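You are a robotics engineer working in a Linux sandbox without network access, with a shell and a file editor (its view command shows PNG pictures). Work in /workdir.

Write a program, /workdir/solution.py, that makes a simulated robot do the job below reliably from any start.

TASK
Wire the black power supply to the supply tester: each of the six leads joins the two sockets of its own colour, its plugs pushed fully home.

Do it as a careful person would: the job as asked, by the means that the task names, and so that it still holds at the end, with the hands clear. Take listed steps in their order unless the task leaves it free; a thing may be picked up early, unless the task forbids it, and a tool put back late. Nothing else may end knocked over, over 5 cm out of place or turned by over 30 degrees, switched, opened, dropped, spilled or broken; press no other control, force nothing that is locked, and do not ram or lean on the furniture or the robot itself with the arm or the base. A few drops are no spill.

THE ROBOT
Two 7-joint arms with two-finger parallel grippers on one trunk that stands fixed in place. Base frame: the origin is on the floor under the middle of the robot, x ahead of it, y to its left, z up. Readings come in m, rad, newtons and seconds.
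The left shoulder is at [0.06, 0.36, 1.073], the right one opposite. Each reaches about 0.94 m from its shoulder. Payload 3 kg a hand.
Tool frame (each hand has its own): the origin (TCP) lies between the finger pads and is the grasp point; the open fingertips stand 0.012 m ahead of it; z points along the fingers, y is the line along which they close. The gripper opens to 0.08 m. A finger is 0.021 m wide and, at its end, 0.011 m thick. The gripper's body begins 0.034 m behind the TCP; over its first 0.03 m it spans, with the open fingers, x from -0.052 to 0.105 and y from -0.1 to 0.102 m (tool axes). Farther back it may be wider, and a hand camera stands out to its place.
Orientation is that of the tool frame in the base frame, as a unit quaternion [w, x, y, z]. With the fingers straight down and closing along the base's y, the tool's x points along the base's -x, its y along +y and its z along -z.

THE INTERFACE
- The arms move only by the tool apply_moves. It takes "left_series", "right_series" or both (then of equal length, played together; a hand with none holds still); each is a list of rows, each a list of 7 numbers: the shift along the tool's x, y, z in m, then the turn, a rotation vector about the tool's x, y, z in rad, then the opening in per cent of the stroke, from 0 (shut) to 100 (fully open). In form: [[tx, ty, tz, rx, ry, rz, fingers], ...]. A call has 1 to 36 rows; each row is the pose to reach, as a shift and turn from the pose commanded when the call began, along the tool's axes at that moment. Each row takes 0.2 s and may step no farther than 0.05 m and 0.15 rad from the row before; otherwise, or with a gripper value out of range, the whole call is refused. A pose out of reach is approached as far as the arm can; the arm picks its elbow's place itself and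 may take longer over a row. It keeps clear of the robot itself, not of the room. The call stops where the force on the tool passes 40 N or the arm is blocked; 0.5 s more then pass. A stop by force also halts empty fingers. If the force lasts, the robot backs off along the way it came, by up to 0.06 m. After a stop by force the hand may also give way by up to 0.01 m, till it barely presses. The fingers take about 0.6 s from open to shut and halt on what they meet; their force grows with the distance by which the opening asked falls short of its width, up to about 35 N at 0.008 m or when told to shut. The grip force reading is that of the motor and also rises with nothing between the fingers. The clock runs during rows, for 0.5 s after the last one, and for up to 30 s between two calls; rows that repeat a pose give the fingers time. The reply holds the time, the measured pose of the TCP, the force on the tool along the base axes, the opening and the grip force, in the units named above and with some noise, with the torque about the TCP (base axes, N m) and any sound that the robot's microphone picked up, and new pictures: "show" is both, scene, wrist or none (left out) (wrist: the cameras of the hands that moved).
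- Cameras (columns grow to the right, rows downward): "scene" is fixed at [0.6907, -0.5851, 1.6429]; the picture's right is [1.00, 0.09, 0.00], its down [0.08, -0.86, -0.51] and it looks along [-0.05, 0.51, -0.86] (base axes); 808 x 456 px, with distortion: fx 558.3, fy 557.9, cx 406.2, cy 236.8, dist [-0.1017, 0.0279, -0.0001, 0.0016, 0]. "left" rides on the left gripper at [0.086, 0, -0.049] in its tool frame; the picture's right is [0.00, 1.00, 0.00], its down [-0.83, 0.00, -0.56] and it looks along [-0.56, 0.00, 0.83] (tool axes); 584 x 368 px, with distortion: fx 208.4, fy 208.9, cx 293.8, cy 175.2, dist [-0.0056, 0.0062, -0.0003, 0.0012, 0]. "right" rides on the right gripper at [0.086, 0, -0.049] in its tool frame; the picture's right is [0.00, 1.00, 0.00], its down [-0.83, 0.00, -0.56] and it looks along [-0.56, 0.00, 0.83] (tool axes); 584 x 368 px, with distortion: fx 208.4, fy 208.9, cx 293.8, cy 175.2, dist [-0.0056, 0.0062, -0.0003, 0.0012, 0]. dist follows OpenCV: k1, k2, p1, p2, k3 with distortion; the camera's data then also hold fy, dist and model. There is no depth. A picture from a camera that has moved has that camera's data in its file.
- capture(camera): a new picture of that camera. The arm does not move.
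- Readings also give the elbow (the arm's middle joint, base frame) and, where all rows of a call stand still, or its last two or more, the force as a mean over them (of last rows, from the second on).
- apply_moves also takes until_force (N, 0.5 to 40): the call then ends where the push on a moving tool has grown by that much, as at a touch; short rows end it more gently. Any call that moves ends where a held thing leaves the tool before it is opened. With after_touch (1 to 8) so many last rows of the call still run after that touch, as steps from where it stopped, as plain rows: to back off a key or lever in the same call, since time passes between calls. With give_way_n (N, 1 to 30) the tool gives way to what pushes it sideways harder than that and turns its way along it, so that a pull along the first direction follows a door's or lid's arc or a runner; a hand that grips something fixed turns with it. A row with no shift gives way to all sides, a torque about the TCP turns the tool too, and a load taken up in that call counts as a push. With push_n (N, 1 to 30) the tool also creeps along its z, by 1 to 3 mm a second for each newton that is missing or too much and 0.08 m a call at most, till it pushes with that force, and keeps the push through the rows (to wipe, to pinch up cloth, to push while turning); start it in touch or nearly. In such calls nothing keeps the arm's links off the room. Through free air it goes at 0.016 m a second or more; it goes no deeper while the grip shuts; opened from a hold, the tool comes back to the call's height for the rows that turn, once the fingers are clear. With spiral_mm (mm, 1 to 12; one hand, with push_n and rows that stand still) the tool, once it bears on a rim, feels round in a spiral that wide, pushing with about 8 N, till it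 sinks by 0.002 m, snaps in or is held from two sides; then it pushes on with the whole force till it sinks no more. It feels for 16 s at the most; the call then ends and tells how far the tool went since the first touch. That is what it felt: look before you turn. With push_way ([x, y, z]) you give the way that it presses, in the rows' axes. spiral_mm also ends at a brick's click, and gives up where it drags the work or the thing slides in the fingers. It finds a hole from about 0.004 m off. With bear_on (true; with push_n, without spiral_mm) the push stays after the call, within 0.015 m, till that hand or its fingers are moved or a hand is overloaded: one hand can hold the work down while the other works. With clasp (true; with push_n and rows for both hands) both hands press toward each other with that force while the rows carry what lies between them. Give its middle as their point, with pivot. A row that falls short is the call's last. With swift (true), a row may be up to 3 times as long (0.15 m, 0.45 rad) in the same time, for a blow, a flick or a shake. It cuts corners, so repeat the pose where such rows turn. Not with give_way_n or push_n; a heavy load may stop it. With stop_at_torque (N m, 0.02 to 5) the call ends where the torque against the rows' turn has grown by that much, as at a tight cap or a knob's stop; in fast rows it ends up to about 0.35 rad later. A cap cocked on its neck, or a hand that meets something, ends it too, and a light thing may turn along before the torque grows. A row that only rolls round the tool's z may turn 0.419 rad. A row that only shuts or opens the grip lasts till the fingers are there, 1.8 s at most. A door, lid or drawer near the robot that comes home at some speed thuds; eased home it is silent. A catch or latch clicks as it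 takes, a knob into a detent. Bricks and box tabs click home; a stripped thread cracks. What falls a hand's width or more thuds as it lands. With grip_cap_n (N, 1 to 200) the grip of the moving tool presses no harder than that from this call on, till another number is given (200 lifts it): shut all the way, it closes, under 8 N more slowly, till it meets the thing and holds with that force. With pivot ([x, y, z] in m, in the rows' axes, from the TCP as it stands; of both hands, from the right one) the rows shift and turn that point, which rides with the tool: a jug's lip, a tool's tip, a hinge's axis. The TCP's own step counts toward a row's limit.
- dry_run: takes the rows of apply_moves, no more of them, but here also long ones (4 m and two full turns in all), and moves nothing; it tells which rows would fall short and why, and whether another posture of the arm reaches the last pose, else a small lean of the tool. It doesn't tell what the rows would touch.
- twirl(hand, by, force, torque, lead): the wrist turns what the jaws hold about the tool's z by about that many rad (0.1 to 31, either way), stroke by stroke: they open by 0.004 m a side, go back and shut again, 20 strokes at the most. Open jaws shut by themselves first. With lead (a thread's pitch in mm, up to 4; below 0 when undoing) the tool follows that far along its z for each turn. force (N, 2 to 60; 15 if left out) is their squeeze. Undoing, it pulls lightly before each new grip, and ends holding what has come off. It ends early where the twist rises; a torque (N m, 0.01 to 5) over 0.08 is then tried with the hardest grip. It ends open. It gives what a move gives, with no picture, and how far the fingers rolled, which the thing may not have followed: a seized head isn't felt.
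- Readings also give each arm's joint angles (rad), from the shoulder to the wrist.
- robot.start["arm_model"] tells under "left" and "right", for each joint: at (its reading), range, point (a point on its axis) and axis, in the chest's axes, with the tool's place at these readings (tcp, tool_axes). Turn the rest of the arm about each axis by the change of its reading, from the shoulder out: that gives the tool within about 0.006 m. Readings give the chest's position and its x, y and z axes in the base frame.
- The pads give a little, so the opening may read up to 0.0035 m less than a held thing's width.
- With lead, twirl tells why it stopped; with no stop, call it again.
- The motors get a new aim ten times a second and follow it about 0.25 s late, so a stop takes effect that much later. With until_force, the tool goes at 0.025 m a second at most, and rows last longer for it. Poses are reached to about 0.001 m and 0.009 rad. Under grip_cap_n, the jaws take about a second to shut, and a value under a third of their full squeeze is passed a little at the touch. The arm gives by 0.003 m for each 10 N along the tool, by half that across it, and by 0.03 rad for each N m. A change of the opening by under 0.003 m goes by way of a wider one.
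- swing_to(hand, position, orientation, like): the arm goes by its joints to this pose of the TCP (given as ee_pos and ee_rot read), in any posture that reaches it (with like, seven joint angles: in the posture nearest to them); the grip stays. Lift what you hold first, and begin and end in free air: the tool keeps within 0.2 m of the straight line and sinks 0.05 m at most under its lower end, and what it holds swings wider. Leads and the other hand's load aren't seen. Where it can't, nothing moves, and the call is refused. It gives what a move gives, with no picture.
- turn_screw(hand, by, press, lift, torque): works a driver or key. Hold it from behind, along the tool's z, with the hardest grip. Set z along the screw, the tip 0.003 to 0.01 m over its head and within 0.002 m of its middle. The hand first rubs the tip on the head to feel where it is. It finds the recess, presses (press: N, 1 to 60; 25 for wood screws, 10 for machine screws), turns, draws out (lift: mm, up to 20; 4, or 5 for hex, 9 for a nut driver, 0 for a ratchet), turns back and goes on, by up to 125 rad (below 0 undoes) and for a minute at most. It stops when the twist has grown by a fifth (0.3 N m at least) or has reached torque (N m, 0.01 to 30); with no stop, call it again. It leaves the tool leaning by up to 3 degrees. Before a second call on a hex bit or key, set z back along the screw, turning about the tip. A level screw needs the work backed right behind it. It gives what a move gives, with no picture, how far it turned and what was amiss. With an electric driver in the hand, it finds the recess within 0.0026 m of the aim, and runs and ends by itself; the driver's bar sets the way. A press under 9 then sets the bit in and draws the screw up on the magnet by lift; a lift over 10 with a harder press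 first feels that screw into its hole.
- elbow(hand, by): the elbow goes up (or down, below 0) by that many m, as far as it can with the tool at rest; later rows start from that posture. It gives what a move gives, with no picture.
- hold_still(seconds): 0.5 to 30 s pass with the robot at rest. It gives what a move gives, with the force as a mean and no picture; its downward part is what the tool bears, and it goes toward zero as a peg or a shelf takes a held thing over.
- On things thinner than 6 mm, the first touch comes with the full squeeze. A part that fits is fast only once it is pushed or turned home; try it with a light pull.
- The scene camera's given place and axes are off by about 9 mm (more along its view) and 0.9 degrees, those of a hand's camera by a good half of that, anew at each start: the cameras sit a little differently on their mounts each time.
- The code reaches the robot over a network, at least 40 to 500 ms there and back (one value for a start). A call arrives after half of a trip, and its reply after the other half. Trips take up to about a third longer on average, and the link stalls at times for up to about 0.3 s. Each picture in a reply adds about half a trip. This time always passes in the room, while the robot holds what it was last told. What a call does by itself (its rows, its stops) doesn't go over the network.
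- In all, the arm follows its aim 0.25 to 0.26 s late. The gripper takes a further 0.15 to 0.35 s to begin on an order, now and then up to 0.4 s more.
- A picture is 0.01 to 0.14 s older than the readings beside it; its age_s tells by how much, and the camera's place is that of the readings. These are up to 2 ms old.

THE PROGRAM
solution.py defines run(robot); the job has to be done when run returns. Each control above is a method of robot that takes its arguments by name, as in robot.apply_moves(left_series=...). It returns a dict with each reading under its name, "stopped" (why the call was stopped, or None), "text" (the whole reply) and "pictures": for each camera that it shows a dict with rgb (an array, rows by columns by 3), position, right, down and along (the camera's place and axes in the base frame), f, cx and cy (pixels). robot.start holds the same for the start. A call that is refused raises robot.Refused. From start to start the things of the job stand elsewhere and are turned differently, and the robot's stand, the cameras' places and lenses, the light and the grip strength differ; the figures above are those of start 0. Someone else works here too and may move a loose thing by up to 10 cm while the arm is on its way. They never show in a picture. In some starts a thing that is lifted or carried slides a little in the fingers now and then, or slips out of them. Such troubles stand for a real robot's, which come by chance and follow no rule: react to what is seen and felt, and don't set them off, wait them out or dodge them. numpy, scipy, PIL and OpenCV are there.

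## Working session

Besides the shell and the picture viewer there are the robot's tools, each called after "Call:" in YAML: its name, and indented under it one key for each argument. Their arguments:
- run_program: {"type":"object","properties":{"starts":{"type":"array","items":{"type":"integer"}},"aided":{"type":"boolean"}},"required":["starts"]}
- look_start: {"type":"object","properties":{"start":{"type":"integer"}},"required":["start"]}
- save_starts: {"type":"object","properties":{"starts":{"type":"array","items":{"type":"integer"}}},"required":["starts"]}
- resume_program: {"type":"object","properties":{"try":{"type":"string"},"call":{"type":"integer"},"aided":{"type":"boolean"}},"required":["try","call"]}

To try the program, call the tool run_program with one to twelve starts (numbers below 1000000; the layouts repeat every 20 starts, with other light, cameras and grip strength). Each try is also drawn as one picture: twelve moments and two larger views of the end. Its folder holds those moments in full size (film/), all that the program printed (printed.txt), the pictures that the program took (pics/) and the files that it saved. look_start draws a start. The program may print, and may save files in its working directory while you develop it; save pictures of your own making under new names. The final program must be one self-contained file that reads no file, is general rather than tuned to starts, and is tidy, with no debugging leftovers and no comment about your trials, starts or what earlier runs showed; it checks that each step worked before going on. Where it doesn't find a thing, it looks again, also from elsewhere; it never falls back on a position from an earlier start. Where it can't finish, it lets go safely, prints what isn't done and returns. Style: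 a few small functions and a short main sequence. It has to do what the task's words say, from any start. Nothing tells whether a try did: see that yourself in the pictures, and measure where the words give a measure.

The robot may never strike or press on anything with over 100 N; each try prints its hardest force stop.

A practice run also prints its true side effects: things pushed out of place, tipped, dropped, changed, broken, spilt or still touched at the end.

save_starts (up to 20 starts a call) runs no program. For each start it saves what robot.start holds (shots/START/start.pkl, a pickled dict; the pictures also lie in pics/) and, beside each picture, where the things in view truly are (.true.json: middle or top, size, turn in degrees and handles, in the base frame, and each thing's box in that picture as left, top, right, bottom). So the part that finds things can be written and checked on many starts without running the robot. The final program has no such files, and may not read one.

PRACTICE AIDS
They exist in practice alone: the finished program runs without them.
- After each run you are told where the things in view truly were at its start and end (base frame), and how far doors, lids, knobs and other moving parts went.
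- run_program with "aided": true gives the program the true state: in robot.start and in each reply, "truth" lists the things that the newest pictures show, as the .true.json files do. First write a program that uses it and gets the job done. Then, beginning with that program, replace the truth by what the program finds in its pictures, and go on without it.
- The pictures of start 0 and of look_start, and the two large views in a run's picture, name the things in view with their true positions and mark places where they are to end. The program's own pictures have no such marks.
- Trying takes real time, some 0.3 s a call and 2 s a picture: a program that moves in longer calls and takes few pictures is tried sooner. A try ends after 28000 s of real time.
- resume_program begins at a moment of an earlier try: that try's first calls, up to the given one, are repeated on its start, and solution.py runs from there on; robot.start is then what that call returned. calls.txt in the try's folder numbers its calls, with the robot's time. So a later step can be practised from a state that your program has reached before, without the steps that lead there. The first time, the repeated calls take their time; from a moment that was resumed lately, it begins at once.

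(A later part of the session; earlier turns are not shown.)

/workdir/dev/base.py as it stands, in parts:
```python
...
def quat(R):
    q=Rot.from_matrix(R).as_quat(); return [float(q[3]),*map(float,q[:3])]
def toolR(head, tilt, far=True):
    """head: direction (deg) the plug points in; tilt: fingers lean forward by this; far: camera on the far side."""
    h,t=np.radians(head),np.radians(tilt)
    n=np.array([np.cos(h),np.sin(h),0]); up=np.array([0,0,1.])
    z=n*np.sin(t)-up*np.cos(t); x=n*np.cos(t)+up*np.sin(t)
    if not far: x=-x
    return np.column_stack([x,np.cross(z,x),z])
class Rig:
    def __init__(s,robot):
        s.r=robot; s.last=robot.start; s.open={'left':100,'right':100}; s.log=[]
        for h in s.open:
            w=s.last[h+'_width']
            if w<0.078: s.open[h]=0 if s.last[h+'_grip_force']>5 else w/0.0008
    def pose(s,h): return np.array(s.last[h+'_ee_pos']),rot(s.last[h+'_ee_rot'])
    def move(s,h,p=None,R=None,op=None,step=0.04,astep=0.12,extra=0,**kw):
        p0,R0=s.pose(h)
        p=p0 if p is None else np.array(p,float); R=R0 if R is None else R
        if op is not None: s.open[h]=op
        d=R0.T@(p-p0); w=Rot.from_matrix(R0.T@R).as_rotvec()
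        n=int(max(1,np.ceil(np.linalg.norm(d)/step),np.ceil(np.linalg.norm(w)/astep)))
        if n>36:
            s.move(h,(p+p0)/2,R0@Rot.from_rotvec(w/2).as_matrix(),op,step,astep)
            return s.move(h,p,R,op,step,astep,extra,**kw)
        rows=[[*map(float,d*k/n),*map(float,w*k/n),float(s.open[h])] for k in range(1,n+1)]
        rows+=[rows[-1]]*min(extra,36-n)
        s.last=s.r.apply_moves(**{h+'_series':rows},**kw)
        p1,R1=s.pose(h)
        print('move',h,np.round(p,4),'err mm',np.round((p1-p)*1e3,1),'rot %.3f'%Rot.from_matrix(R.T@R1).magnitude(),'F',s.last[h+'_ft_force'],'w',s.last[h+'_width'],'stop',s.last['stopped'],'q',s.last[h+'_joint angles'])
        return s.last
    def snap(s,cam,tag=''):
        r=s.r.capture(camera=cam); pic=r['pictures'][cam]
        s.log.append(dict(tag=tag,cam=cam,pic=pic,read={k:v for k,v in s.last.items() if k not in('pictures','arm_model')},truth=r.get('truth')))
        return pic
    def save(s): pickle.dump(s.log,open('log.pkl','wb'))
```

```bash
cd /workdir; ls runs/002_start0 runs/002_start0/pics runs/002_start0/film; head -c 1500 runs/002_start0/printed.txt; cat > dev/mont.py <<'EOF'
import pickle,sys,cv2,numpy as np
def mont(ims,cols=2,scale=1.0,out='/workdir/v/a.png'):
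    h=max(i.shape[0] for i in ims); w=max(i.shape[1] for i in ims)
    rows=(len(ims)+cols-1)//cols
    M=np.zeros((rows*h,cols*w,3),np.uint8)
    for k,i in enumerate(ims): M[k//cols*h:k//cols*h+i.shape[0],k%cols*w:k%cols*w+i.shape[1]]=i
    if scale!=1: M=cv2.resize(M,None,fx=scale,fy=scale,interpolation=cv2.INTER_CUBIC if scale>1 else cv2.INTER_AREA)
    cv2.imwrite(out,M[...,::-1])
if __name__=='__main__':
    L=pickle.load(open(sys.argv[1]+'/log.pkl','rb'))
    idx=eval(sys.argv[2]); 
    mont([L[i]['pic']['rgb'] for i in idx],int(sys.argv[3]),float(sys.argv[4]))
EOF
python3 dev/mont.py runs/002_start0 "[0,2,3,4,5,7]" 2 1.4
```

```text
runs/002_start0:
calls.txt
film
film.png
log.pkl
pics
printed.txt
solution.py

runs/002_start0/film:
00_0s.png
01_6s.png
02_6s.png
03_7s.png
04_7s.png
05_12s.png
06_12s.png
07_20s.png
08_20s.png
09_26s.png
10_26s.png
11_32s.png

runs/002_start0/pics:
000_left.json
000_left.png
000_right.json
000_right.png
000_scene.json
000_scene.png
001_left.json
001_left.png
005_right.json
005_right.png
006_scene.json
006_scene.png
008_right.json
008_right.png
010_right.json
010_right.png
013_right.json
013_right.png
015_right.json
015_right.png
018_right.json
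018_right.png
023_left.json
023_left.png
024_right.json
024_right.png
{'stopped': None, 'text': 'taken', 'taken': '', 'truth': [{'name': 'white lead', 'centre': [0.411, 0.011, 0.744], 'corners': [[0.514, 0.043, 0.747], [0.474, 0.099, 0.747], [0.333, -0.018, 0.743], [0.367, -0.056, 0.743]], 'top_z': 0.748}, {'name': 'white plug', 'centre': [0.492, 0.112, 0.747], 'size': [0.045, 0.015, 0.043], 'yaw': -54.0, 'tilt': 90, 'foot_top_z': [0.74, 0.755]}, {'name': 'white plug', 'centre': [0.533, 0.056, 0.747], 'size': [0.045, 0.015, 0.043], 'yaw': -54.0, 'tilt': 90, 'foot_top_z': [0.74, 0.755]}, {'name': 'red lead', 'centre': [0.492, -0.114, 0.745], 'corners': [[0.458, -0.192, 0.742], [0.559, -0.041, 0.749], [0.536, -0.021, 0.747], [0.429, -0.171, 0.742]], 'top_z': 0.75}, {'name': 'red plug', 'centre': [0.549, -0.003, 0.747], 'size': [0.023, 0.015, 0.043], 'yaw': -36.0, 'tilt': 90, 'foot_top_z': [0.74, 0.755]}, {'name': 'red plug', 'centre': [0.57, -0.021, 0.748], 'size': [0.023, 0.015, 0.043], 'yaw': -29.0, 'tilt': 87, 'foot_top_z': [0.74, 0.757]}, {'name': 'blue lead', 'centre': [0.533, -0.125, 0.745], 'corners': [[0.629, -0.1, 0.747], [0.615, -0.063, 0.748], [0.448, -0.148, 0.745], [0.458, -0.173, 0.747]], 'top_z': 0.748}, {'name': 'blue plug', 'centre': [0.636, -0.053, 0.747], 'size': [0.016, 0.015, 0.043], 'yaw': -64.0, 'tilt': 90, 'foot_top_z': [0.74, 0.755]}, {'name': 'blue plug', 'centre': [0.648, -0.089, 0.747], 'size': [0.016, 0.015, 0.043], 'yaw': -61.0, 'tilt': 90, 'foot_top_z': [0.74, 0.755]}, {'name': 'purple lead', 'centre': [0.671, -0.20
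```

View /workdir/v/a.png

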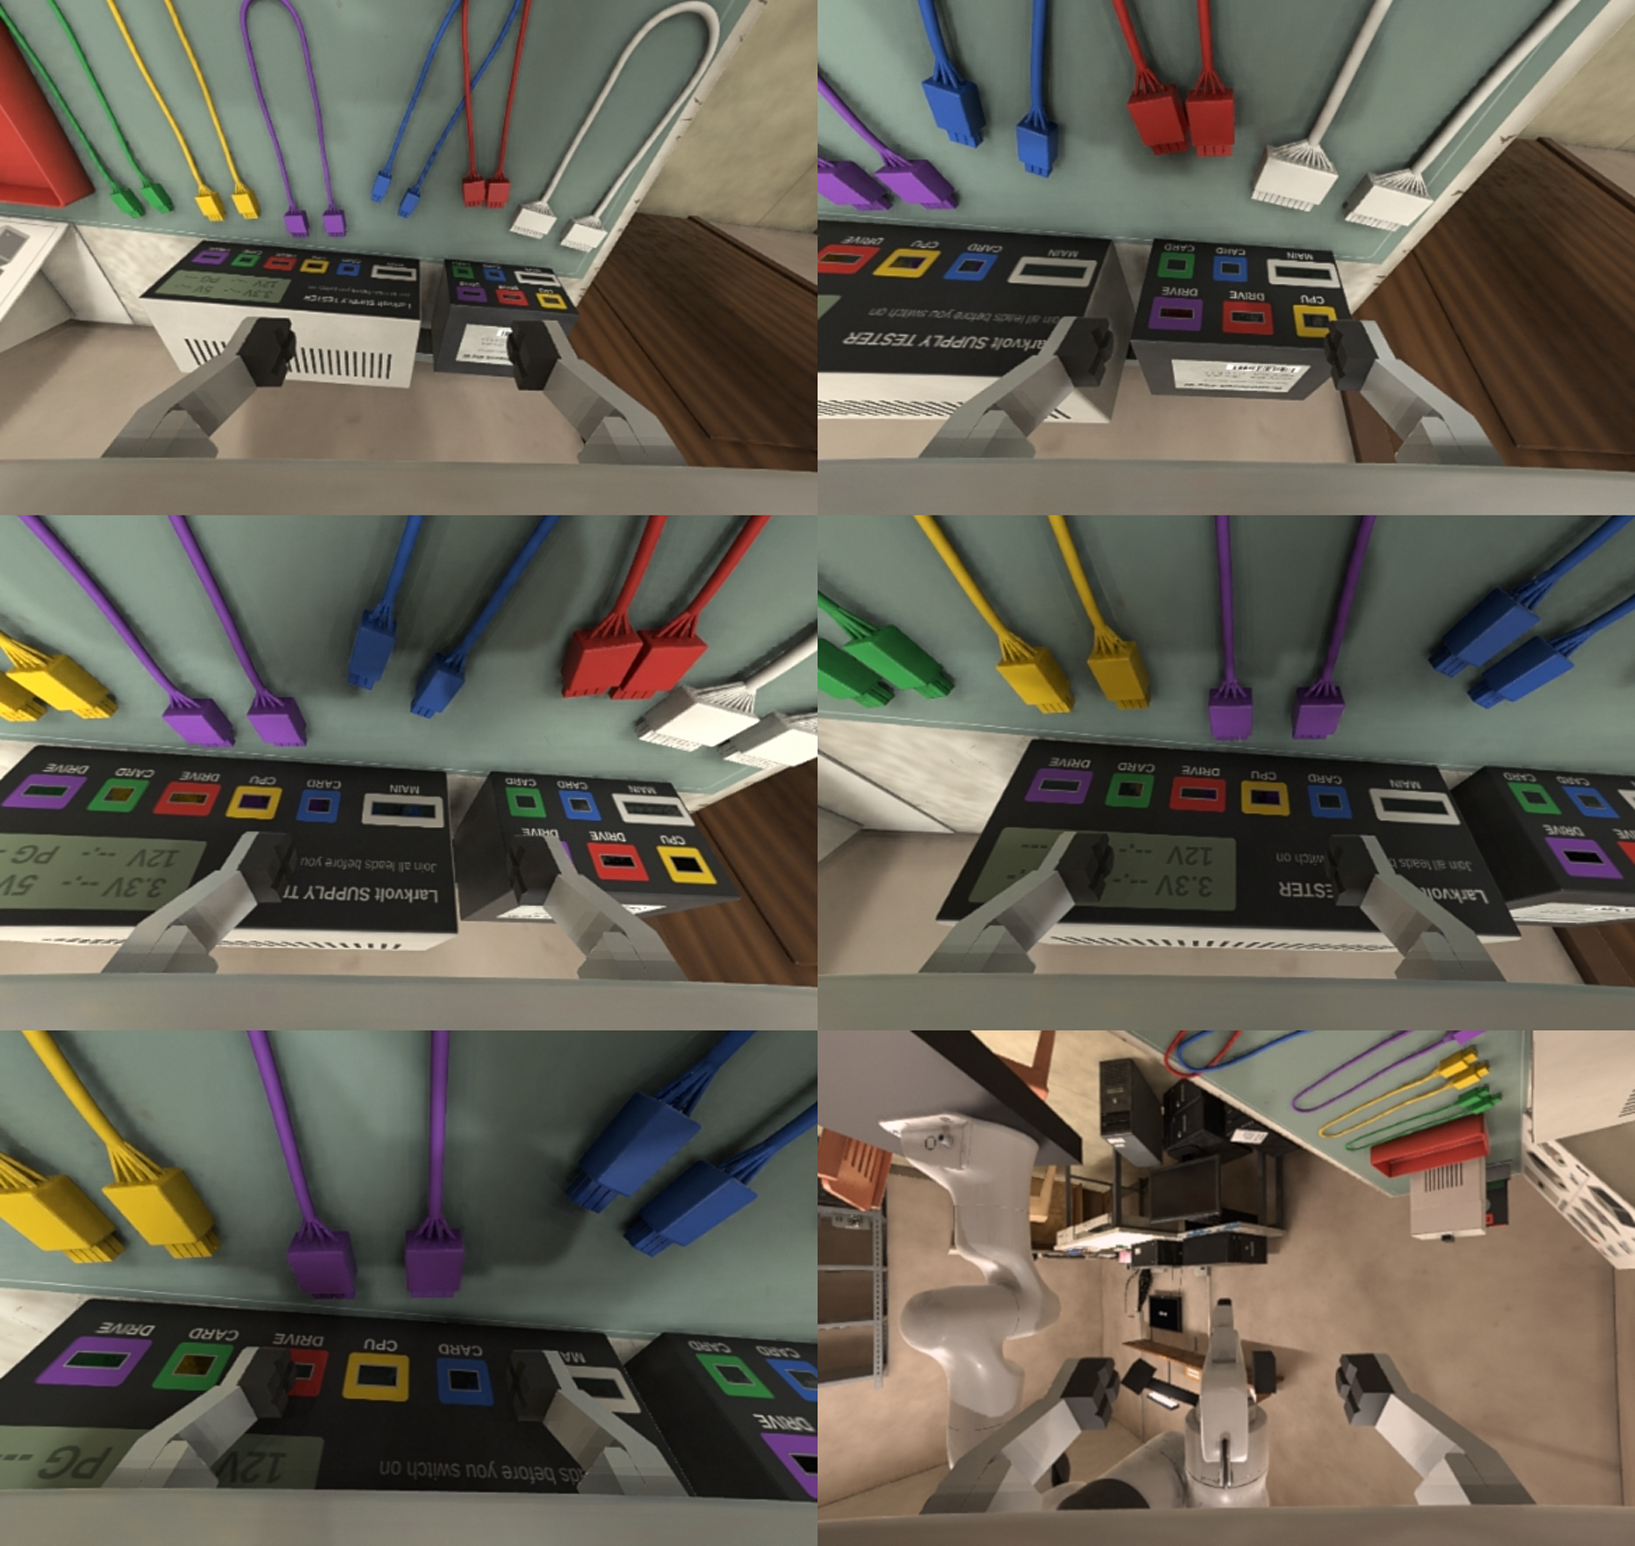

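```bash
cd /workdir; python3 -c "
import sys; sys.path.insert(0,'dev')
from mont import *
L=pickle.load(open('runs/002_start0/log.pkl','rb'))
z=lambda im,s: cv2.resize(im,None,fx=s,fy=s,interpolation=cv2.INTER_CUBIC)
mont([z(L[7]['pic']['rgb'][180:340,200:360],5),z(L[5]['pic']['rgb'][80:280,0:200],4),z(L[3]['pic']['rgb'][50:250,384:584],4),z(L[5]['pic']['rgb'][20:280,270:530],3)],2)
print(L[7]['pic']['position'],L[7]['pic']['along'],L[7]['read']['right_ee_pos'])
"
```

```text
[0.5014 0.1889 1.0064] [ 0.0016 -1.      0.0024] [0.4974, -0.1185, 1.0495]
```

View /workdir/v/a.png

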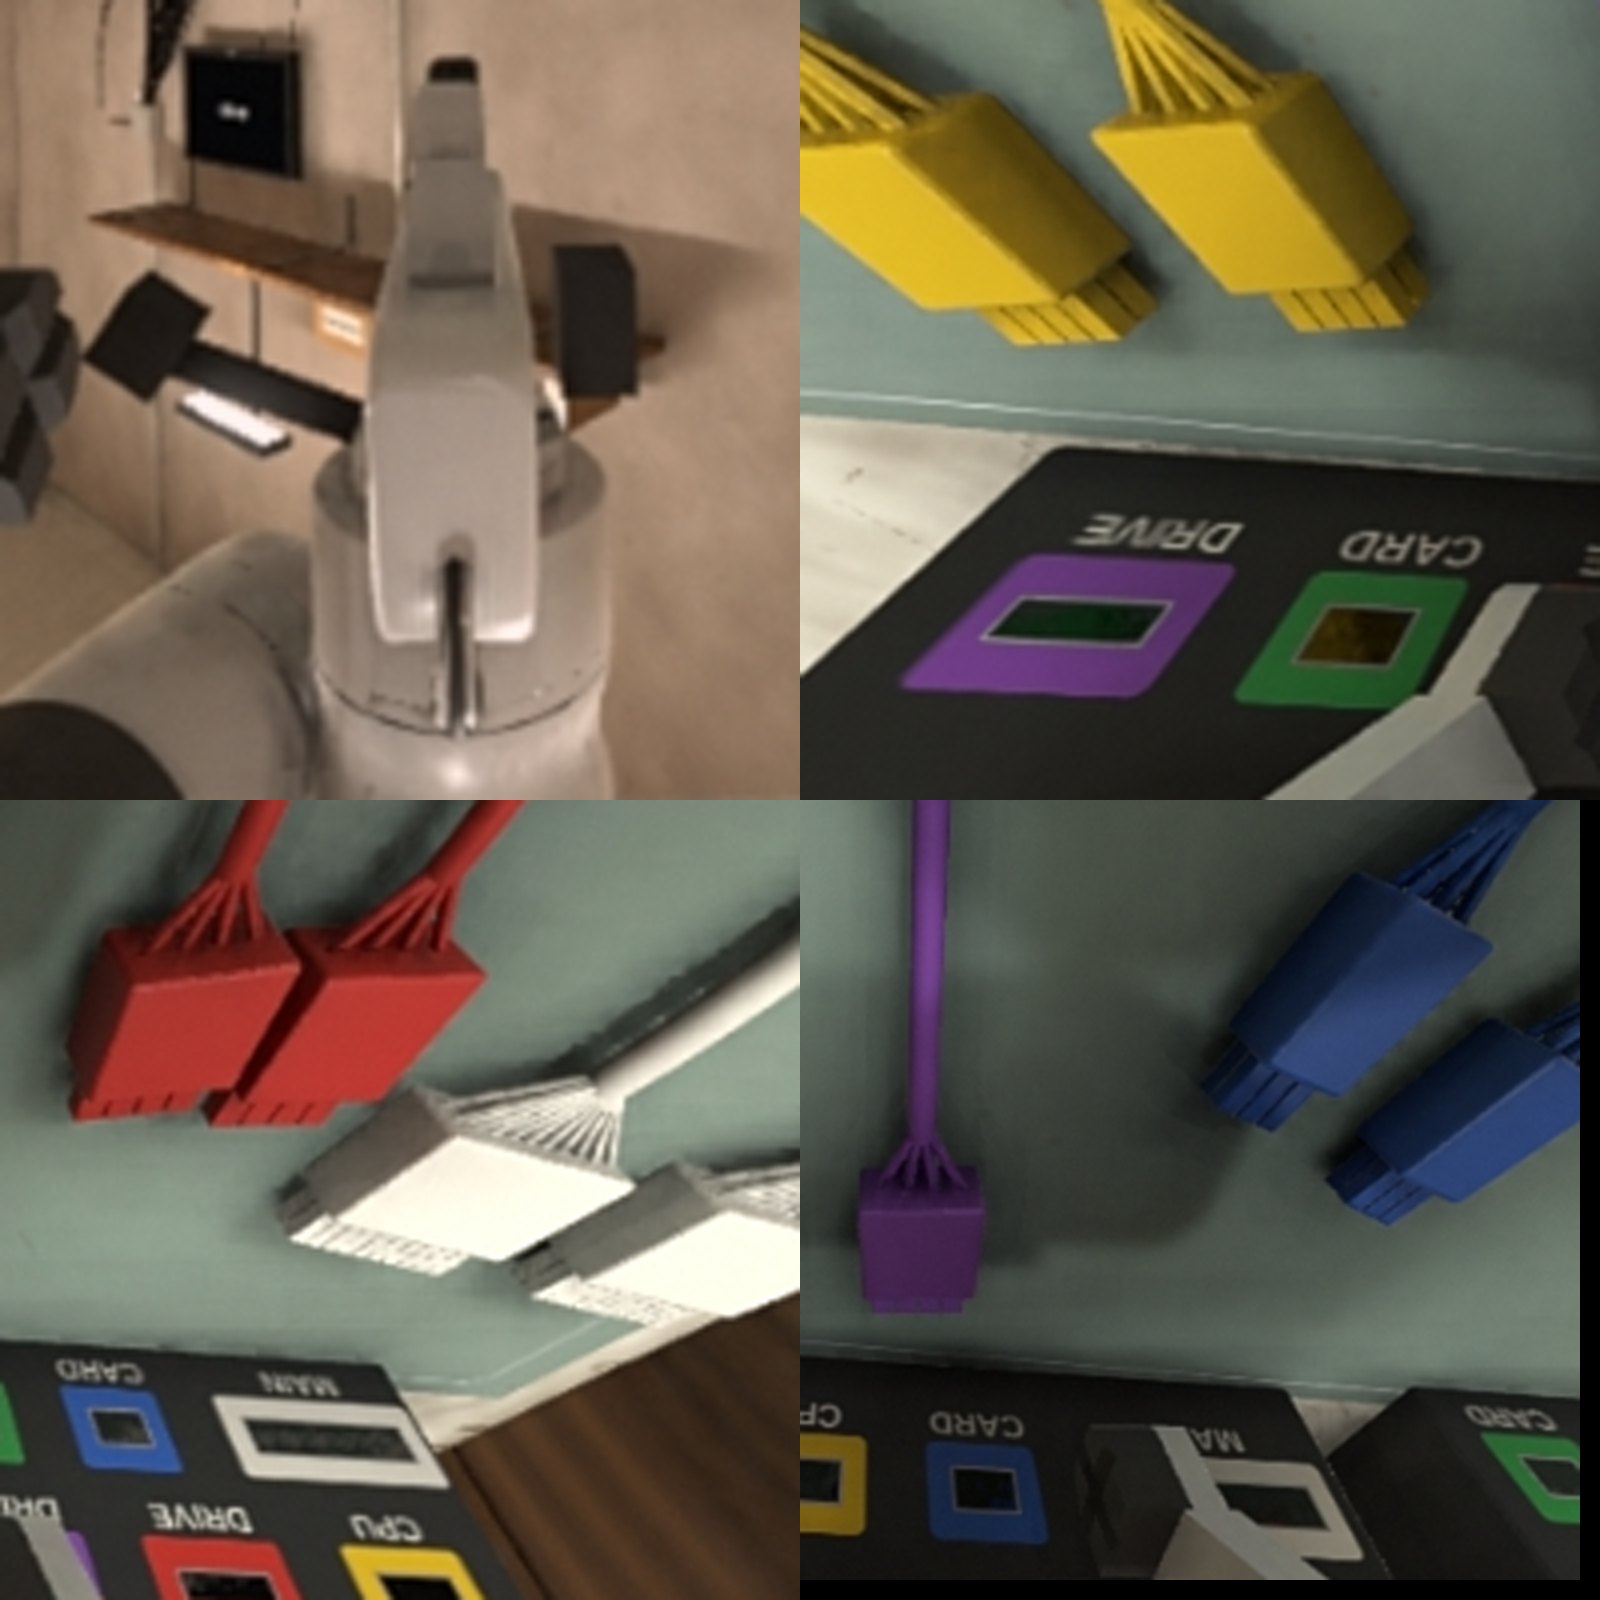

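```bash
cd /workdir; cat > dev/cam.py <<'EOF'
import numpy as np, cv2
from scipy.spatial.transform import Rotation as Rot
def camRt(pic,corr=np.zeros(6)):
    R=np.column_stack([pic['right'],pic['down'],pic['along']]); R=Rot.from_matrix(R).as_matrix()
    return R@Rot.from_rotvec(corr[3:6]).as_matrix(), np.array(pic['position'])+R@corr[:3]
def proj(pic,P,corr=np.zeros(6)):
    R,t=camRt(pic,corr); Q=(np.asarray(P,float)-t)@R
    x,y=Q[...,0]/Q[...,2],Q[...,1]/Q[...,2]; k1,k2,p1,p2,k3=pic['dist']; r=x*x+y*y
    s=1+r*(k1+r*(k2+r*k3))
    return np.stack([pic['cx']+pic['f']*(x*s+2*p1*x*y+p2*(r+2*x*x)),pic['cy']+pic['fy']*(y*s+p1*(r+2*y*y)+2*p2*x*y)],-1)
def ray(pic,uv,corr=np.zeros(6)):
    R,t=camRt(pic,corr); K=np.array([[pic['f'],0,pic['cx']],[0,pic['fy'],pic['cy']],[0,0,1]])
    q=cv2.undistortPoints(np.asarray(uv,float).reshape(-1,1,2),K,np.array(pic['dist'],float)).reshape(-1,2)
    d=np.c_[q,np.ones(len(q))]@R.T
    return t,d/np.linalg.norm(d,axis=1,keepdims=True)
def warp(pic,o,u,v,W,H,res,corr=np.zeros(6)):
    a,b=np.meshgrid(np.arange(W)*res,np.arange(H)*res)
    m=proj(pic,o+a[...,None]*u+b[...,None]*v,corr).astype(np.float32)
    return cv2.remap(pic['rgb'],m[...,0],m[...,1],cv2.INTER_CUBIC)
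EOF
cat > dev/m1.py <<'EOF'
import sys; sys.path.insert(0,'dev')
from mont import *; from cam import *
from scipy.optimize import least_squares
L=pickle.load(open('runs/002_start0/log.pkl','rb'))
hue={'red':0,'yellow':48,'green':135,'blue':218,'purple':282}
for i in [0,2,3,4,5]:
    im=L[i]['pic']['rgb']; hsv=cv2.cvtColor(im.astype(np.float32)/255,cv2.COLOR_RGB2HSV)
    for c,h in hue.items():
        m=((np.abs((hsv[...,0]-h+180)%360-180)<22)&(hsv[...,1]>0.4)&(hsv[...,2]>0.2)).astype(np.uint8)
        cs,hi=cv2.findContours(m,cv2.RETR_CCOMP,cv2.CHAIN_APPROX_NONE)
        for k,cn in enumerate(cs):
            if hi[0][k][3]<0 and hi[0][k][2]>=0 and 60<cv2.contourArea(cn)<4000 and cv2.contourArea(cn)>0.88*cv2.contourArea(cv2.convexHull(cn)):
                M=cv2.moments(cn); uv=[M['m10']/M['m00'],M['m01']/M['m00']]
                t,d=ray(L[i]['pic'],uv); print(i,c,np.round(uv,1),M['m00'],np.round(t+d[0]*(0.775-t[2])/d[0,2],3))
EOF
python3 dev/m1.py
```

```text
0 red [365.3 212. ] 222.0 [0.608 0.119 0.775]
0 red [199.6 187.8] 188.5 [ 0.799 -0.099  0.775]
0 yellow [393.4 214.5] 194.5 [0.571 0.155 0.775]
0 yellow [224.4 189.6] 162.0 [ 0.769 -0.071  0.775]
0 blue [352.7 195.9] 112.0 [0.607 0.072 0.775]
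0 blue [248.5 192. ] 132.0 [ 0.741 -0.043  0.775]
0 purple [336.3 209.6] 149.5 [0.646 0.082 0.775]
0 purple [149.9 183.7] 136.5 [ 0.856 -0.154  0.775]
2 red [306.6 226.5] 797.0 [0.628 0.131 0.775]
2 red [ 19.1 184.2] 766.5 [ 0.777 -0.088  0.775]
2 yellow [ 63.8 187.5] 705.5 [ 0.754 -0.063  0.775]
2 green [255.9 189.1] 393.5 [0.622 0.044 0.775]
2 blue [294.5 191.9] 415.5 [0.598 0.068 0.775]
2 blue [109.1 190.2] 558.0 [ 0.728 -0.037  0.775]
2 purple [255.7 224. ] 708.5 [0.67  0.09  0.775]
3 red [440.6 247.2] 977.5 [0.61  0.187 0.775]
3 red [133.5 202.4] 962.5 [ 0.786 -0.098  0.775]
3 yellow [489.6 249.5] 865.5 [0.562 0.236 0.775]
3 yellow [ 85.9 198.9] 96.5 [ 0.809 -0.123  0.775]
3 yellow [181.2 204.9] 788.0 [ 0.76  -0.073  0.775]
3 green [374.9 204.6] 489.0 [0.635 0.024 0.775]
3 green [ 84.  199.7] 719.5 [ 0.812 -0.124  0.775]
3 blue [413.7 206.9] 508.0 [0.611 0.048 0.775]
3 blue [227.4 207.4] 604.0 [ 0.734 -0.047  0.775]
3 purple [ 31.6 197.3] 947.0 [ 0.838 -0.149  0.775]
4 red [271.6 199.1] 879.0 [ 0.8   -0.106  0.775]
4 yellow [318.9 201.6] 744.0 [ 0.773 -0.08   0.775]
4 green [511.3 201.9] 507.0 [0.653 0.014 0.775]
4 green [222.9 196.3] 658.0 [ 0.827 -0.132  0.775]
4 blue [551.6 204.6] 535.5 [0.629 0.038 0.775]
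4 blue [365.1 204.5] 574.5 [ 0.746 -0.052  0.775]
4 purple [546.3 244.4] 967.0 [0.617 0.174 0.775]
4 purple [172.4 193.3] 862.5 [ 0.853 -0.158  0.775]
4 purple [356.1 145.3] 696.5 [ 0.723 -0.121  0.775]
5 yellow [268.7 247.2] 1433.0 [ 0.767 -0.08   0.775]
5 yellow [ 39.2 130.7] 3988.0 [ 0.771 -0.18   0.775]
5 green [523.8 246.7] 930.5 [0.654 0.007 0.775]
5 green [137.8 239.8] 1326.0 [ 0.817 -0.13   0.775]
5 blue [331.  250.7] 1084.5 [ 0.742 -0.055  0.775]
5 purple [ 67.9 236.6] 1920.5 [ 0.842 -0.154  0.775]
```

```bash
cd /workdir; cat > dev/m2.py <<'EOF'
import sys; sys.path.insert(0,'dev')
from mont import *; from cam import *
from scipy.optimize import least_squares
L=pickle.load(open('runs/002_start0/log.pkl','rb'))
obs=[(0,'Sr',365.3,212),(0,'Tr',199.6,187.8),(0,'Sy',393.4,214.5),(0,'Ty',224.4,189.6),(0,'Sb',352.7,195.9),(0,'Tb',248.5,192),(0,'Sp',336.3,209.6),(0,'Tp',149.9,183.7),
(2,'Sr',306.6,226.5),(2,'Tr',19.1,184.2),(2,'Ty',63.8,187.5),(2,'Sg',255.9,189.1),(2,'Sb',294.5,191.9),(2,'Tb',109.1,190.2),(2,'Sp',255.7,224),
(3,'Sr',440.6,247.2),(3,'Tr',133.5,202.4),(3,'Sy',489.6,249.5),(3,'Ty',181.2,204.9),(3,'Sg',374.9,204.6),(3,'Tg',84,199.7),(3,'Sb',413.7,206.9),(3,'Tb',227.4,207.4),(3,'Tp',31.6,197.3),
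(4,'Tr',271.6,199.1),(4,'Ty',318.9,201.6),(4,'Sg',511.3,201.9),(4,'Tg',222.9,196.3),(4,'Sb',551.6,204.6),(4,'Tb',365.1,204.5),(4,'Sp',546.3,244.4),(4,'Tp',172.4,193.3),
(5,'Ty',268.7,247.2),(5,'Sg',523.8,246.7),(5,'Tg',137.8,239.8),(5,'Tb',331,250.7),(5,'Tp',67.9,236.6)]
names=sorted({o[1] for o in obs})
def res(x):
    return np.r_[np.concatenate([proj(L[i]['pic'],x[6+3*names.index(n):][:3],x[:6])-[u,v] for i,n,u,v in obs]),x[:3]/0.004*0.4,x[3:6]/0.006*0.4]
x=np.r_[np.zeros(6),np.tile([0.75,0,0.78],len(names))]
s=least_squares(res,x,x_scale=0.01); print(np.round(s.x[:6],4),np.std(s.fun)); P=dict(zip(names,s.x[6:].reshape(-1,3)))
for n in names: print(n,np.round(P[n],4))
corr=s.x[:6]
ims=[]
for a,b,i in [('Tb','Tp',4),('Sy','Sp',2),('Tb','Tp',0)]:
    u=P[b]-P[a]; u[2]=0; u/=np.linalg.norm(u); print(np.degrees(np.arctan2(u[1],u[0])))
    o=P[a]-u*0.12; o[2]=0.88
    im=warp(L[i]['pic'],o,u,np.array([0,0,-1.]),1400,640,0.00025,corr)
    for k in range(0,1400,40): im[:10 if k%200 else 25,k]=255
    for k in range(0,640,40): im[k,:10 if k%200 else 25]=255
    ims.append(im)
mont(ims[:2],1)
ims=[]
for i,c,yaw in [(2,[0.549,-0.003],-36),(2,[0.533,0.056],-54),(2,[0.636,-0.053],-64),(4,[0.763,-0.116],-36),(4,[0.789,-0.171],-34),(5,[0.789,-0.171],-34)]:
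    u=np.array([np.cos(np.radians(yaw)),np.sin(np.radians(yaw)),0]); v=np.array([u[1],-u[0],0])
    im=warp(L[i]['pic'],np.r_[c,0.755]-0.04*u-0.04*v,u,v,400,400,0.0002,corr)
    for k in range(0,400,50): im[:10,k]=255; im[k,:10]=255
    im[200,195:206]=255; im[195:206,200]=255
    ims.append(im)
mont(ims,3,out='/workdir/v/b.png')
EOF
python3 dev/m2.py
```

```text
[-0.0003  0.0065 -0.0079 -0.0001 -0.01   -0.0074] 0.262476551270266
Sb [0.6147 0.0867 0.7655]
Sg [0.6443 0.0582 0.7655]
Sp [0.6407 0.0614 0.8056]
Sr [0.6059 0.0946 0.8055]
Sy [0.5715 0.1274 0.8056]
Tb [ 0.7513 -0.0388  0.7756]
Tg [ 0.8426 -0.1259  0.7757]
Tp [ 0.8737 -0.1548  0.7757]
Tr [ 0.8141 -0.0958  0.7742]
Ty [ 0.7819 -0.0678  0.7754]
-43.47089742902533
-43.65640195112649
-43.47089742902533
```

View /workdir/v/a.png

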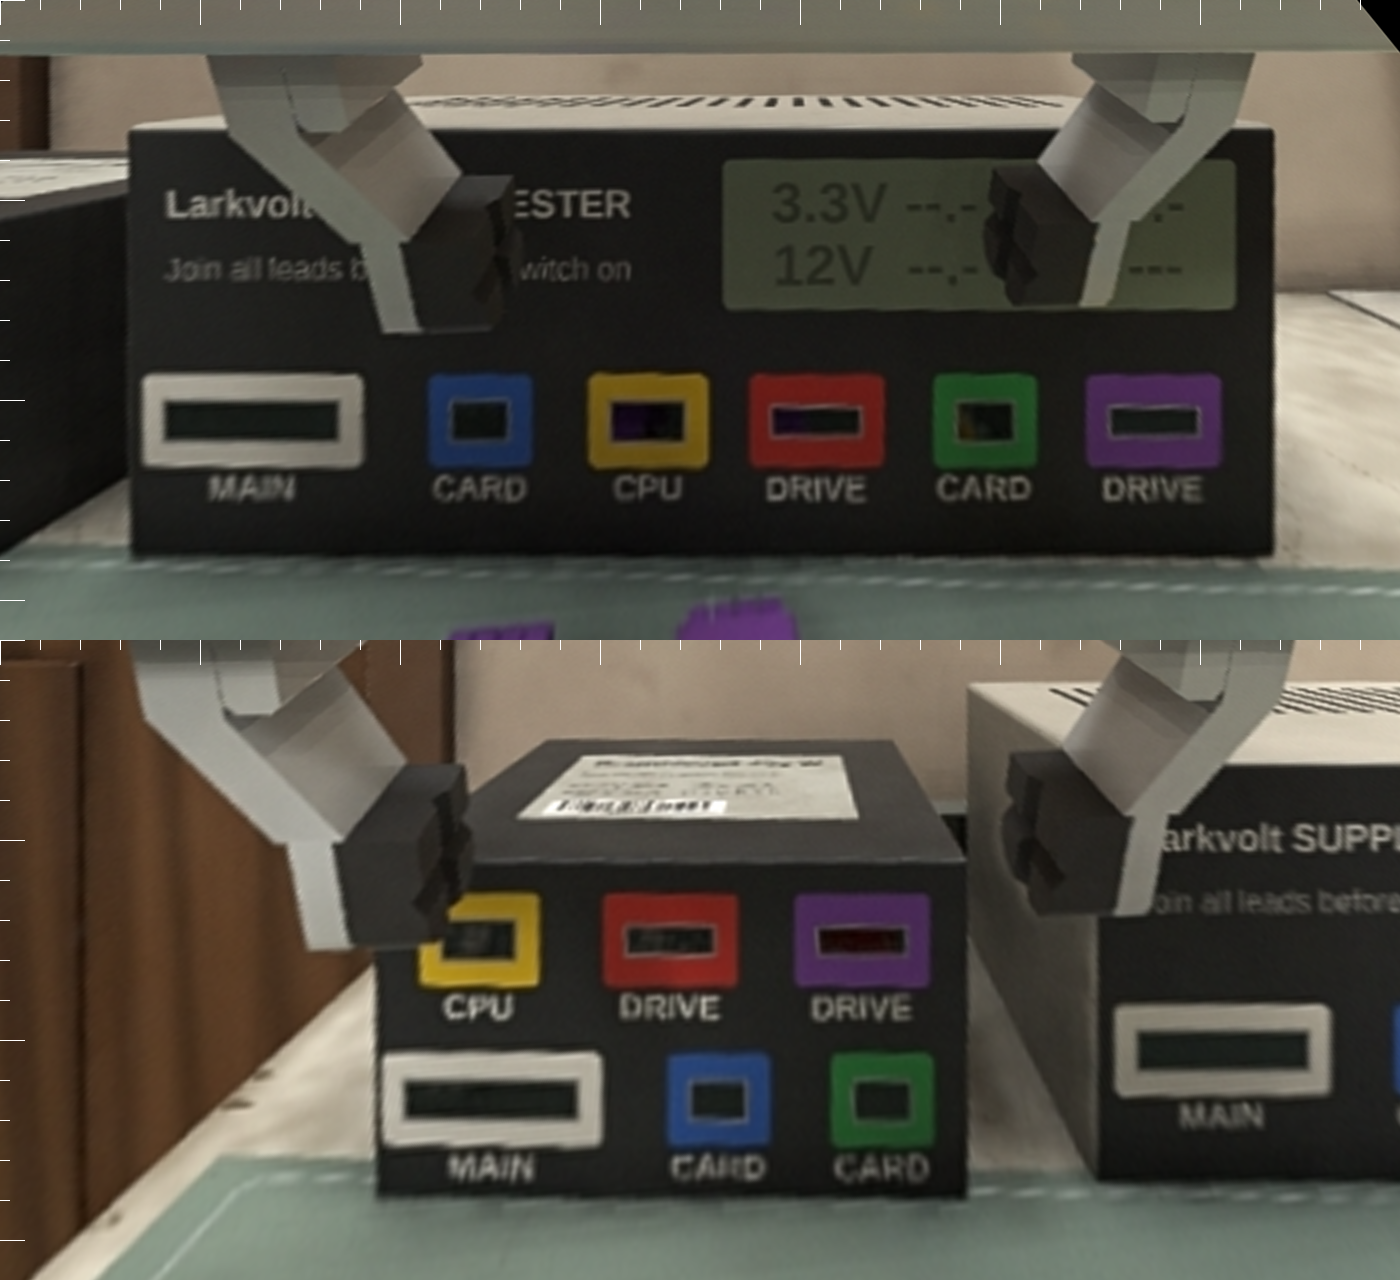

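View /workdir/v/b.png

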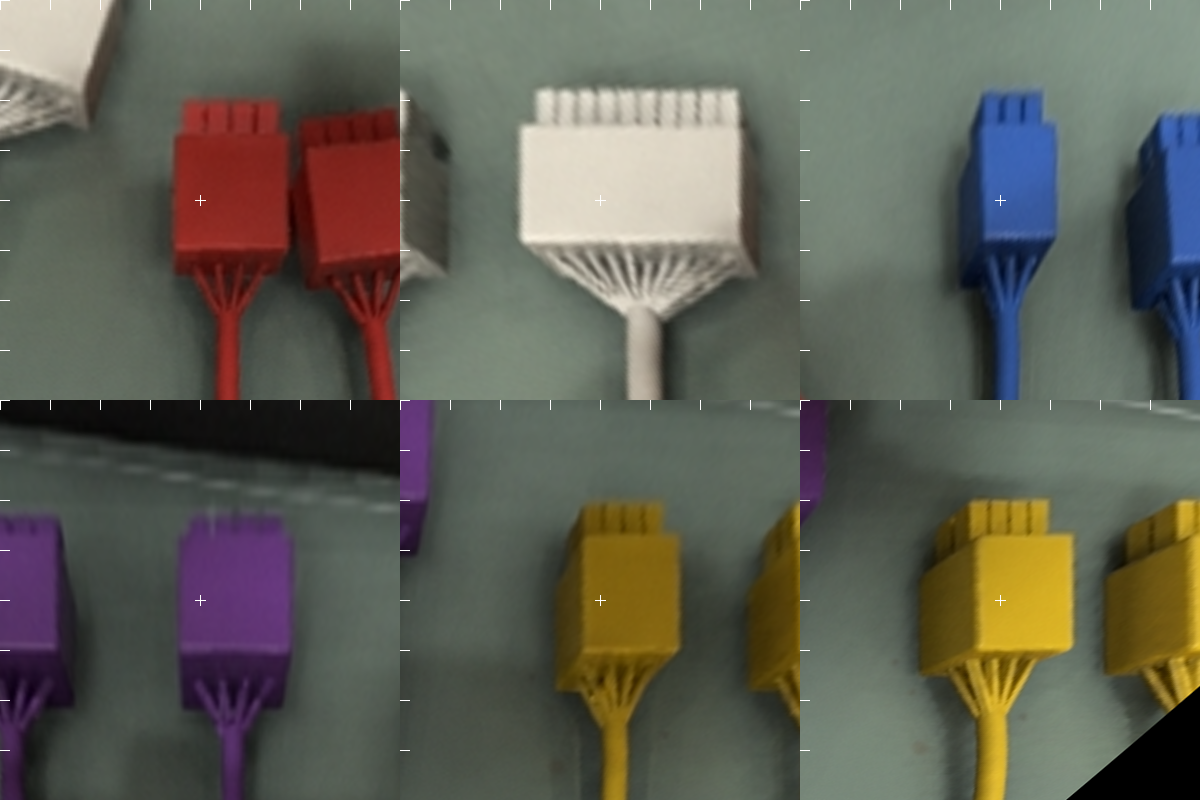

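```bash
cd /workdir; cat > dev/kin.py <<'EOF'
import numpy as np
from scipy.spatial.transform import Rotation as Rot
from scipy.optimize import least_squares
def rodr(a,t):
    K=np.array([[0,-a[2],a[1]],[a[2],0,-a[0]],[-a[1],a[0],0]]); return np.eye(3)+np.sin(t)*K+(1-np.cos(t))*K@K
class Kin:
    def __init__(s,start,h):
        m=start['arm_model'][h]; s.at=np.array(m['at']); s.rng=np.array(m['range']); s.pt=np.array(m['point'])+start['chest position']
        s.ax=np.array(m['axis']); s.ax/=np.linalg.norm(s.ax,axis=1,keepdims=True)
        s.tcp=np.array(m['tcp'])+start['chest position']; s.R=np.array(m['tool_axes']).T
    def fk(s,q):
        R=np.eye(3); t=np.zeros(3); P=[];A=[]
        for i in range(7):
            P.append(R@s.pt[i]+t); A.append(R@s.ax[i])
            Ri=rodr(s.ax[i],q[i]-s.at[i]); t=t+R@(s.pt[i]-Ri@s.pt[i]); R=R@Ri
        return R@s.tcp+t,R@s.R,np.array(P),np.array(A)
    def ik(s,p,R,q0,it=60):
        q=np.array(q0,float); mid=s.rng.mean(1); half=(s.rng[:,1]-s.rng[:,0])/2
        for k in range(it):
            t,Rq,P,A=s.fk(q); e=np.r_[p-t,0.3*Rot.from_matrix(R@Rq.T).as_rotvec()]
            J=np.vstack([np.cross(A,t-P).T,0.3*A.T])
            Ji=J.T@np.linalg.inv(J@J.T+1e-4*np.eye(6))
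            m=half-np.abs(q-mid); g=-np.sign(q-mid)*0.15*np.exp(-m/0.25)*(k<it-8)
            dq=Ji@e+(np.eye(7)-Ji@J)@g
            q=np.clip(q+dq/max(1,np.abs(dq).max()/0.3),s.rng[:,0],s.rng[:,1])
        t,Rq,P,A=s.fk(q)
        return q,np.linalg.norm(e),(half-np.abs(q-mid)).min(),P
EOF
cat > dev/m3.py <<'EOF'
import sys,pickle; sys.path.insert(0,'dev')
from kin import *; from base import toolR
st=pickle.load(open('shots/0/start.pkl','rb'))
rs=np.random.RandomState(0)
T=[('Sw',[0.56,0.11,0.772],47),('Sp',[0.63,0.05,0.81],47),('Tw',[0.70,-0.01,0.782],47),('Tp',[0.862,-0.167,0.782],47),
('pw',[0.40,0.0,0.755],30),('pw',[0.48,0.1,0.755],70),('pr',[0.52,-0.13,0.755],35),('pp',[0.72,-0.1,0.755],55),('py',[0.82,-0.2,0.755],55),('py',[0.92,-0.23,0.755],18),('pg',[0.9,-0.28,0.755],55),('pg',[0.86,-0.36,0.755],75),('pg',[0.95,-0.33,0.755],55),
('13w',[0.29,0.23,0.755],111),('13Sw',[0.33,0.40,0.772],92),('13Tp',[0.72,0.40,0.782],92),('13py',[0.72,0.29,0.755],90),('16Tp',[0.82,0.44,0.782],90),('16pg',[0.93,0.33,0.755],80)]
for n,p,H in T:
  for h in ['left','right']:
    K=Kin(st,h); out=[]
    for k in range(14):
        q0=K.at+rs.randn(7)*0.5*(k>1); q0[6]=[-3,1.5,-1.5][k%3]
        q,e,m,P=K.ik(np.array(p),toolR(H,30),q0)
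        if e<1e-3 and P[3,2]>1.0: out.append((m,q,P[3]))
    s=''
    for sel in (lambda q:q[6]<-2.2,lambda q:q[6]>=-2.2):
        o=[x for x in out if sel(x[1])]
        if o:
            m,q,el=max(o,key=lambda x:x[0]); s+=' m=%.2f %s el %s'%(m,np.round(q,1),np.round(el,2))
    print(n,h[0],s)
EOF
time python3 dev/m3.py
```

```text
Sw l  m=0.94 [ 0.2  0.6  0.4  2.1 -1.3  0.8 -0.8] el [0.3  0.29 1.28]
Sw r  m=0.45 [ 0.7  0.8  0.   1.9 -0.4 -0.1 -2.8] el [ 0.29 -0.18  1.23] m=0.73 [ 0.2  0.9  0.5  1.8 -1.5  0.2 -2.1] el [ 0.34 -0.26  1.21]
Sp l  m=1.05 [ 0.7  0.7 -0.1  1.8 -0.8  0.7 -1.1] el [0.27 0.2  1.27]
Sp r  m=0.75 [ 0.   0.9  0.6  1.8 -1.2  0.2 -2.5] el [ 0.35 -0.31  1.22] m=0.21 [ 1.1  0.8 -0.5  1.8  1.4  0.3  1.9] el [ 0.22 -0.12  1.23]
Tw l  m=0.75 [ 0.7  1.  -0.1  1.4 -0.7  0.9 -1.2] el [0.31 0.18 1.18]
Tw r  m=0.68 [-0.   1.   0.5  1.7 -0.8  0.1 -3. ] el [ 0.36 -0.33  1.19] m=0.30 [-1.9 -1.1  2.3  1.6  1.7  0.6  1.8] el [ 0.23 -0.09  1.16]
Tp l 
Tp r  m=0.15 [-0.4  1.5  1.   1.1 -1.   0.6 -3.5] el [ 0.38 -0.41  1.06] m=0.23 [ 0.6  1.3 -0.6  1.1  1.3  0.7  1.8] el [ 0.36 -0.23  1.11]
pw l  m=0.78 [ 0.2  0.7  0.7  2.3 -1.5  0.9 -0.6] el [0.3  0.27 1.27]
pw r  m=0.05 [ 1.2  0.7 -0.3  2.6  0.2 -0.5 -2.8] el [ 0.18 -0.13  1.28] m=0.60 [ 0.2  0.6  0.5  2.3 -2.3  0.4 -0.9] el [ 0.29 -0.28  1.29]
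pw l  m=0.87 [ 0.3  0.6  0.4  2.2 -1.   0.9 -0.4] el [0.28 0.26 1.29]
pw r  m=0.60 [-0.2  1.1  0.8  1.9 -1.8  0.3 -2.5] el [ 0.38 -0.35  1.16] m=0.73 [ 0.9  0.7 -0.   1.9  1.7  0.2  1.2] el [ 0.22 -0.14  1.25]
pr l  m=0.86 [ 0.9  0.9 -0.   1.6 -0.8  0.8 -1. ] el [0.24 0.13 1.21]
pr r  m=0.05 [ 0.4  0.7 -0.   2.5 -0.3 -0.5 -3.1] el [ 0.3  -0.26  1.27] m=0.51 [-0.5  0.8  0.7  2.2 -2.4  0.3 -1.5] el [ 0.33 -0.44  1.25]
pp l 
pp r  m=0.45 [-0.5  1.2  0.8  1.7 -1.2  0.3 -3.2] el [ 0.37 -0.44  1.13] m=0.64 [ 0.9  1.  -0.6  1.6  1.6  0.6  1.4] el [ 0.29 -0.16  1.19]
py l 
py r  m=0.05 [-0.6  1.5  1.1  1.3 -1.1  0.6 -3.6] el [ 0.37 -0.47  1.05] m=0.51 [ 0.4  1.1 -0.3  1.3  1.1  0.6  1.6] el [ 0.36 -0.26  1.15]
py l 
py r  m=0.26 [ 0.   1.5  0.3  0.7 -0.3  0.5 -3.3] el [ 0.38 -0.33  1.03]
pg l 
pg r  m=0.28 [ 0.1  1.4 -0.3  0.6  0.9  0.9  1.8] el [ 0.38 -0.34  1.03]
pg l 
pg r  m=0.42 [-0.1  1.3  0.   0.8  0.6  1.   1.4] el [ 0.39 -0.39  1.08]
pg l 
pg r 
13w l  m=0.33 [-0.9 -1.   2.1  2.7  1.1  0.9 -1.2] el [-0.05  0.08  1.21]
13w r  m=0.39 [ 0.2  1.2  0.9  1.9 -1.3  0.3 -3.3] el [ 0.36 -0.25  1.14] m=0.73 [0.9 0.8 0.4 2.  1.  0.2 1.3] el [ 0.21 -0.13  1.25]
13Sw l  m=0.17 [-1.2  0.4  1.1  2.9 -1.6  0.9 -0.2] el [0.19 0.48 1.35]
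13Sw r  m=0.45 [ 0.7  1.3  0.7  1.3 -0.8  0.4 -3.2] el [ 0.27 -0.11  1.11] m=0.12 [-1.4 -1.3  2.3  1.2  1.6  0.7  2. ] el [ 0.06 -0.03  1.1 ]
13Tp l  m=0.93 [ 0.1  0.8 -0.   1.7 -0.7  0.9 -1. ] el [0.34 0.35 1.23]
13Tp r 
13py l  m=0.83 [ 0.2  0.9  0.   1.6 -0.7  0.9 -0.9] el [0.35 0.3  1.21]
13py r 
16Tp l  m=0.62 [-0.   1.1 -0.   1.1 -0.6  1.  -1.2] el [0.38 0.36 1.14]
16Tp r 
16pg l 
16pg r 
real	0m22.931s
user	0m22.759s
sys	0m0.104s
```

```bash
cd /workdir/dev; python3 - <<'EOF'
s=open('base.py').read()
s=s.replace("s.log=[]\n","s.log=[]; s.cmd={h:s.pose(h) for h in s.open}\n")
s=s.replace("        p0,R0=s.pose(h)\n","        p0,R0=s.cmd[h]\n")
s=s.replace("        p1,R1=s.pose(h)\n","""        p1,R1=s.pose(h)
        s.cmd[h]=(p1,R1) if s.last['stopped'] or 'push_n' in kw else (p,R)
        ex=[l for l in s.last['text'].split('\\n') if not l.startswith(('time','left_','right_','chest','stops so','left joints','right joints'))]
        if ex: print('   >>',ex)
""")
s=s.replace("    def snap(","""    def swing(s,h,p,R,like=None):
        s.last=s.r.swing_to(hand=h,position=list(map(float,p)),orientation=quat(R),**({'like':list(map(float,like))} if like is not None else {}))
        s.cmd[h]=(np.array(p),R); p1,R1=s.pose(h)
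        print('swing',h,np.round((p1-p)*1e3,1),Rot.from_matrix(R.T@R1).magnitude(),s.last['stopped'],s.last[h+'_joint angles'],s.last['time'])
    def snap(""")
s=s.replace("'q',s.last[h+'_joint angles'])","'q',np.round(s.last[h+'_joint angles'],1),'t',s.last['time'])")
open('base.py','w').write(s)
EOF
cat > e2.py <<'EOF'
def vec(H): return np.array([np.cos(np.radians(H)),np.sin(np.radians(H)),0])
UP=np.array([0,0,1.])
def plug_in(g,h,c,Hp,w,sock,H,mode):
    R=toolR(Hp,30); p=np.r_[c,0.7555]-0.004*vec(Hp)
    g.move(h,p+0.08*UP,R,op=(w+0.014)/0.0008); g.snap(h,'pre')
    g.move(h,p+0.02*UP); g.move(h,p,step=0.007,extra=1)
    g.move(h,op=0,extra=3); g.snap(h,'grip')
    g.move(h,p+0.06*UP,step=0.02); g.snap(h,'lift')
    R=toolR(H,30); n=vec(H); home=np.array(sock)+0.008*UP-0.0165*n
    g.move(h,home-0.05*n+0.02*UP,R,step=0.025); g.snap(h,'front')
    g.move(h,home-0.013*n,R,step=0.01,extra=2); g.snap(h,'near')
    if mode==0:
        g.move(h,home+0.004*n,step=0.002,until_force=4); g.snap(h,'touch')
        g.move(h,extra=2,push_n=20,spiral_mm=4,push_way=list(map(float,R.T@n)))
    else:
        for k in range(-10,7,1):
            r=g.move(h,home+k*0.001*n,extra=2)
            print('  k',k,'depth %.1f'%((g.pose(h)[0]-home)@n*1e3),'Fn %.1f'%(np.array(r[h+'_ft_force'])@n),r[h+'_ft_torque'])
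            if np.linalg.norm(r[h+'_ft_force'])>25: break
    print('depth',(g.pose(h)[0]-home)@n*1e3,(g.pose(h)[0]-home)*1e3); g.snap(h,'in')
    g.move(h,op=(w+0.010)/0.0008,extra=3)
    g.move(h,home-0.015*n+0.03*UP,step=0.015); g.snap(h,'out')
    g.move(h,home-0.06*n+0.1*UP); g.snap('scene')
def run(robot):
    g=Rig(robot)
    g.move('right',[0.45,-0.45,1.1])
    g.move('left',[0.48,0.1,0.95],toolR(40,30))
    plug_in(g,'left',[0.533,0.056],36,0.045,[0.7057,0.0046,0.775],46.4,0)
    t=[t for t in g.log[-1]['truth'] if t['name']=='white plug']; print(t)
    t=min(t,key=lambda t:t['centre'][2])
    plug_in(g,'left',t['centre'][:2],t['yaw']+90,0.045,[0.5693,0.1299,0.765],46.4,1)
    g.save()
EOF
./mk base.py e2.py
```

```text
(no output)
```

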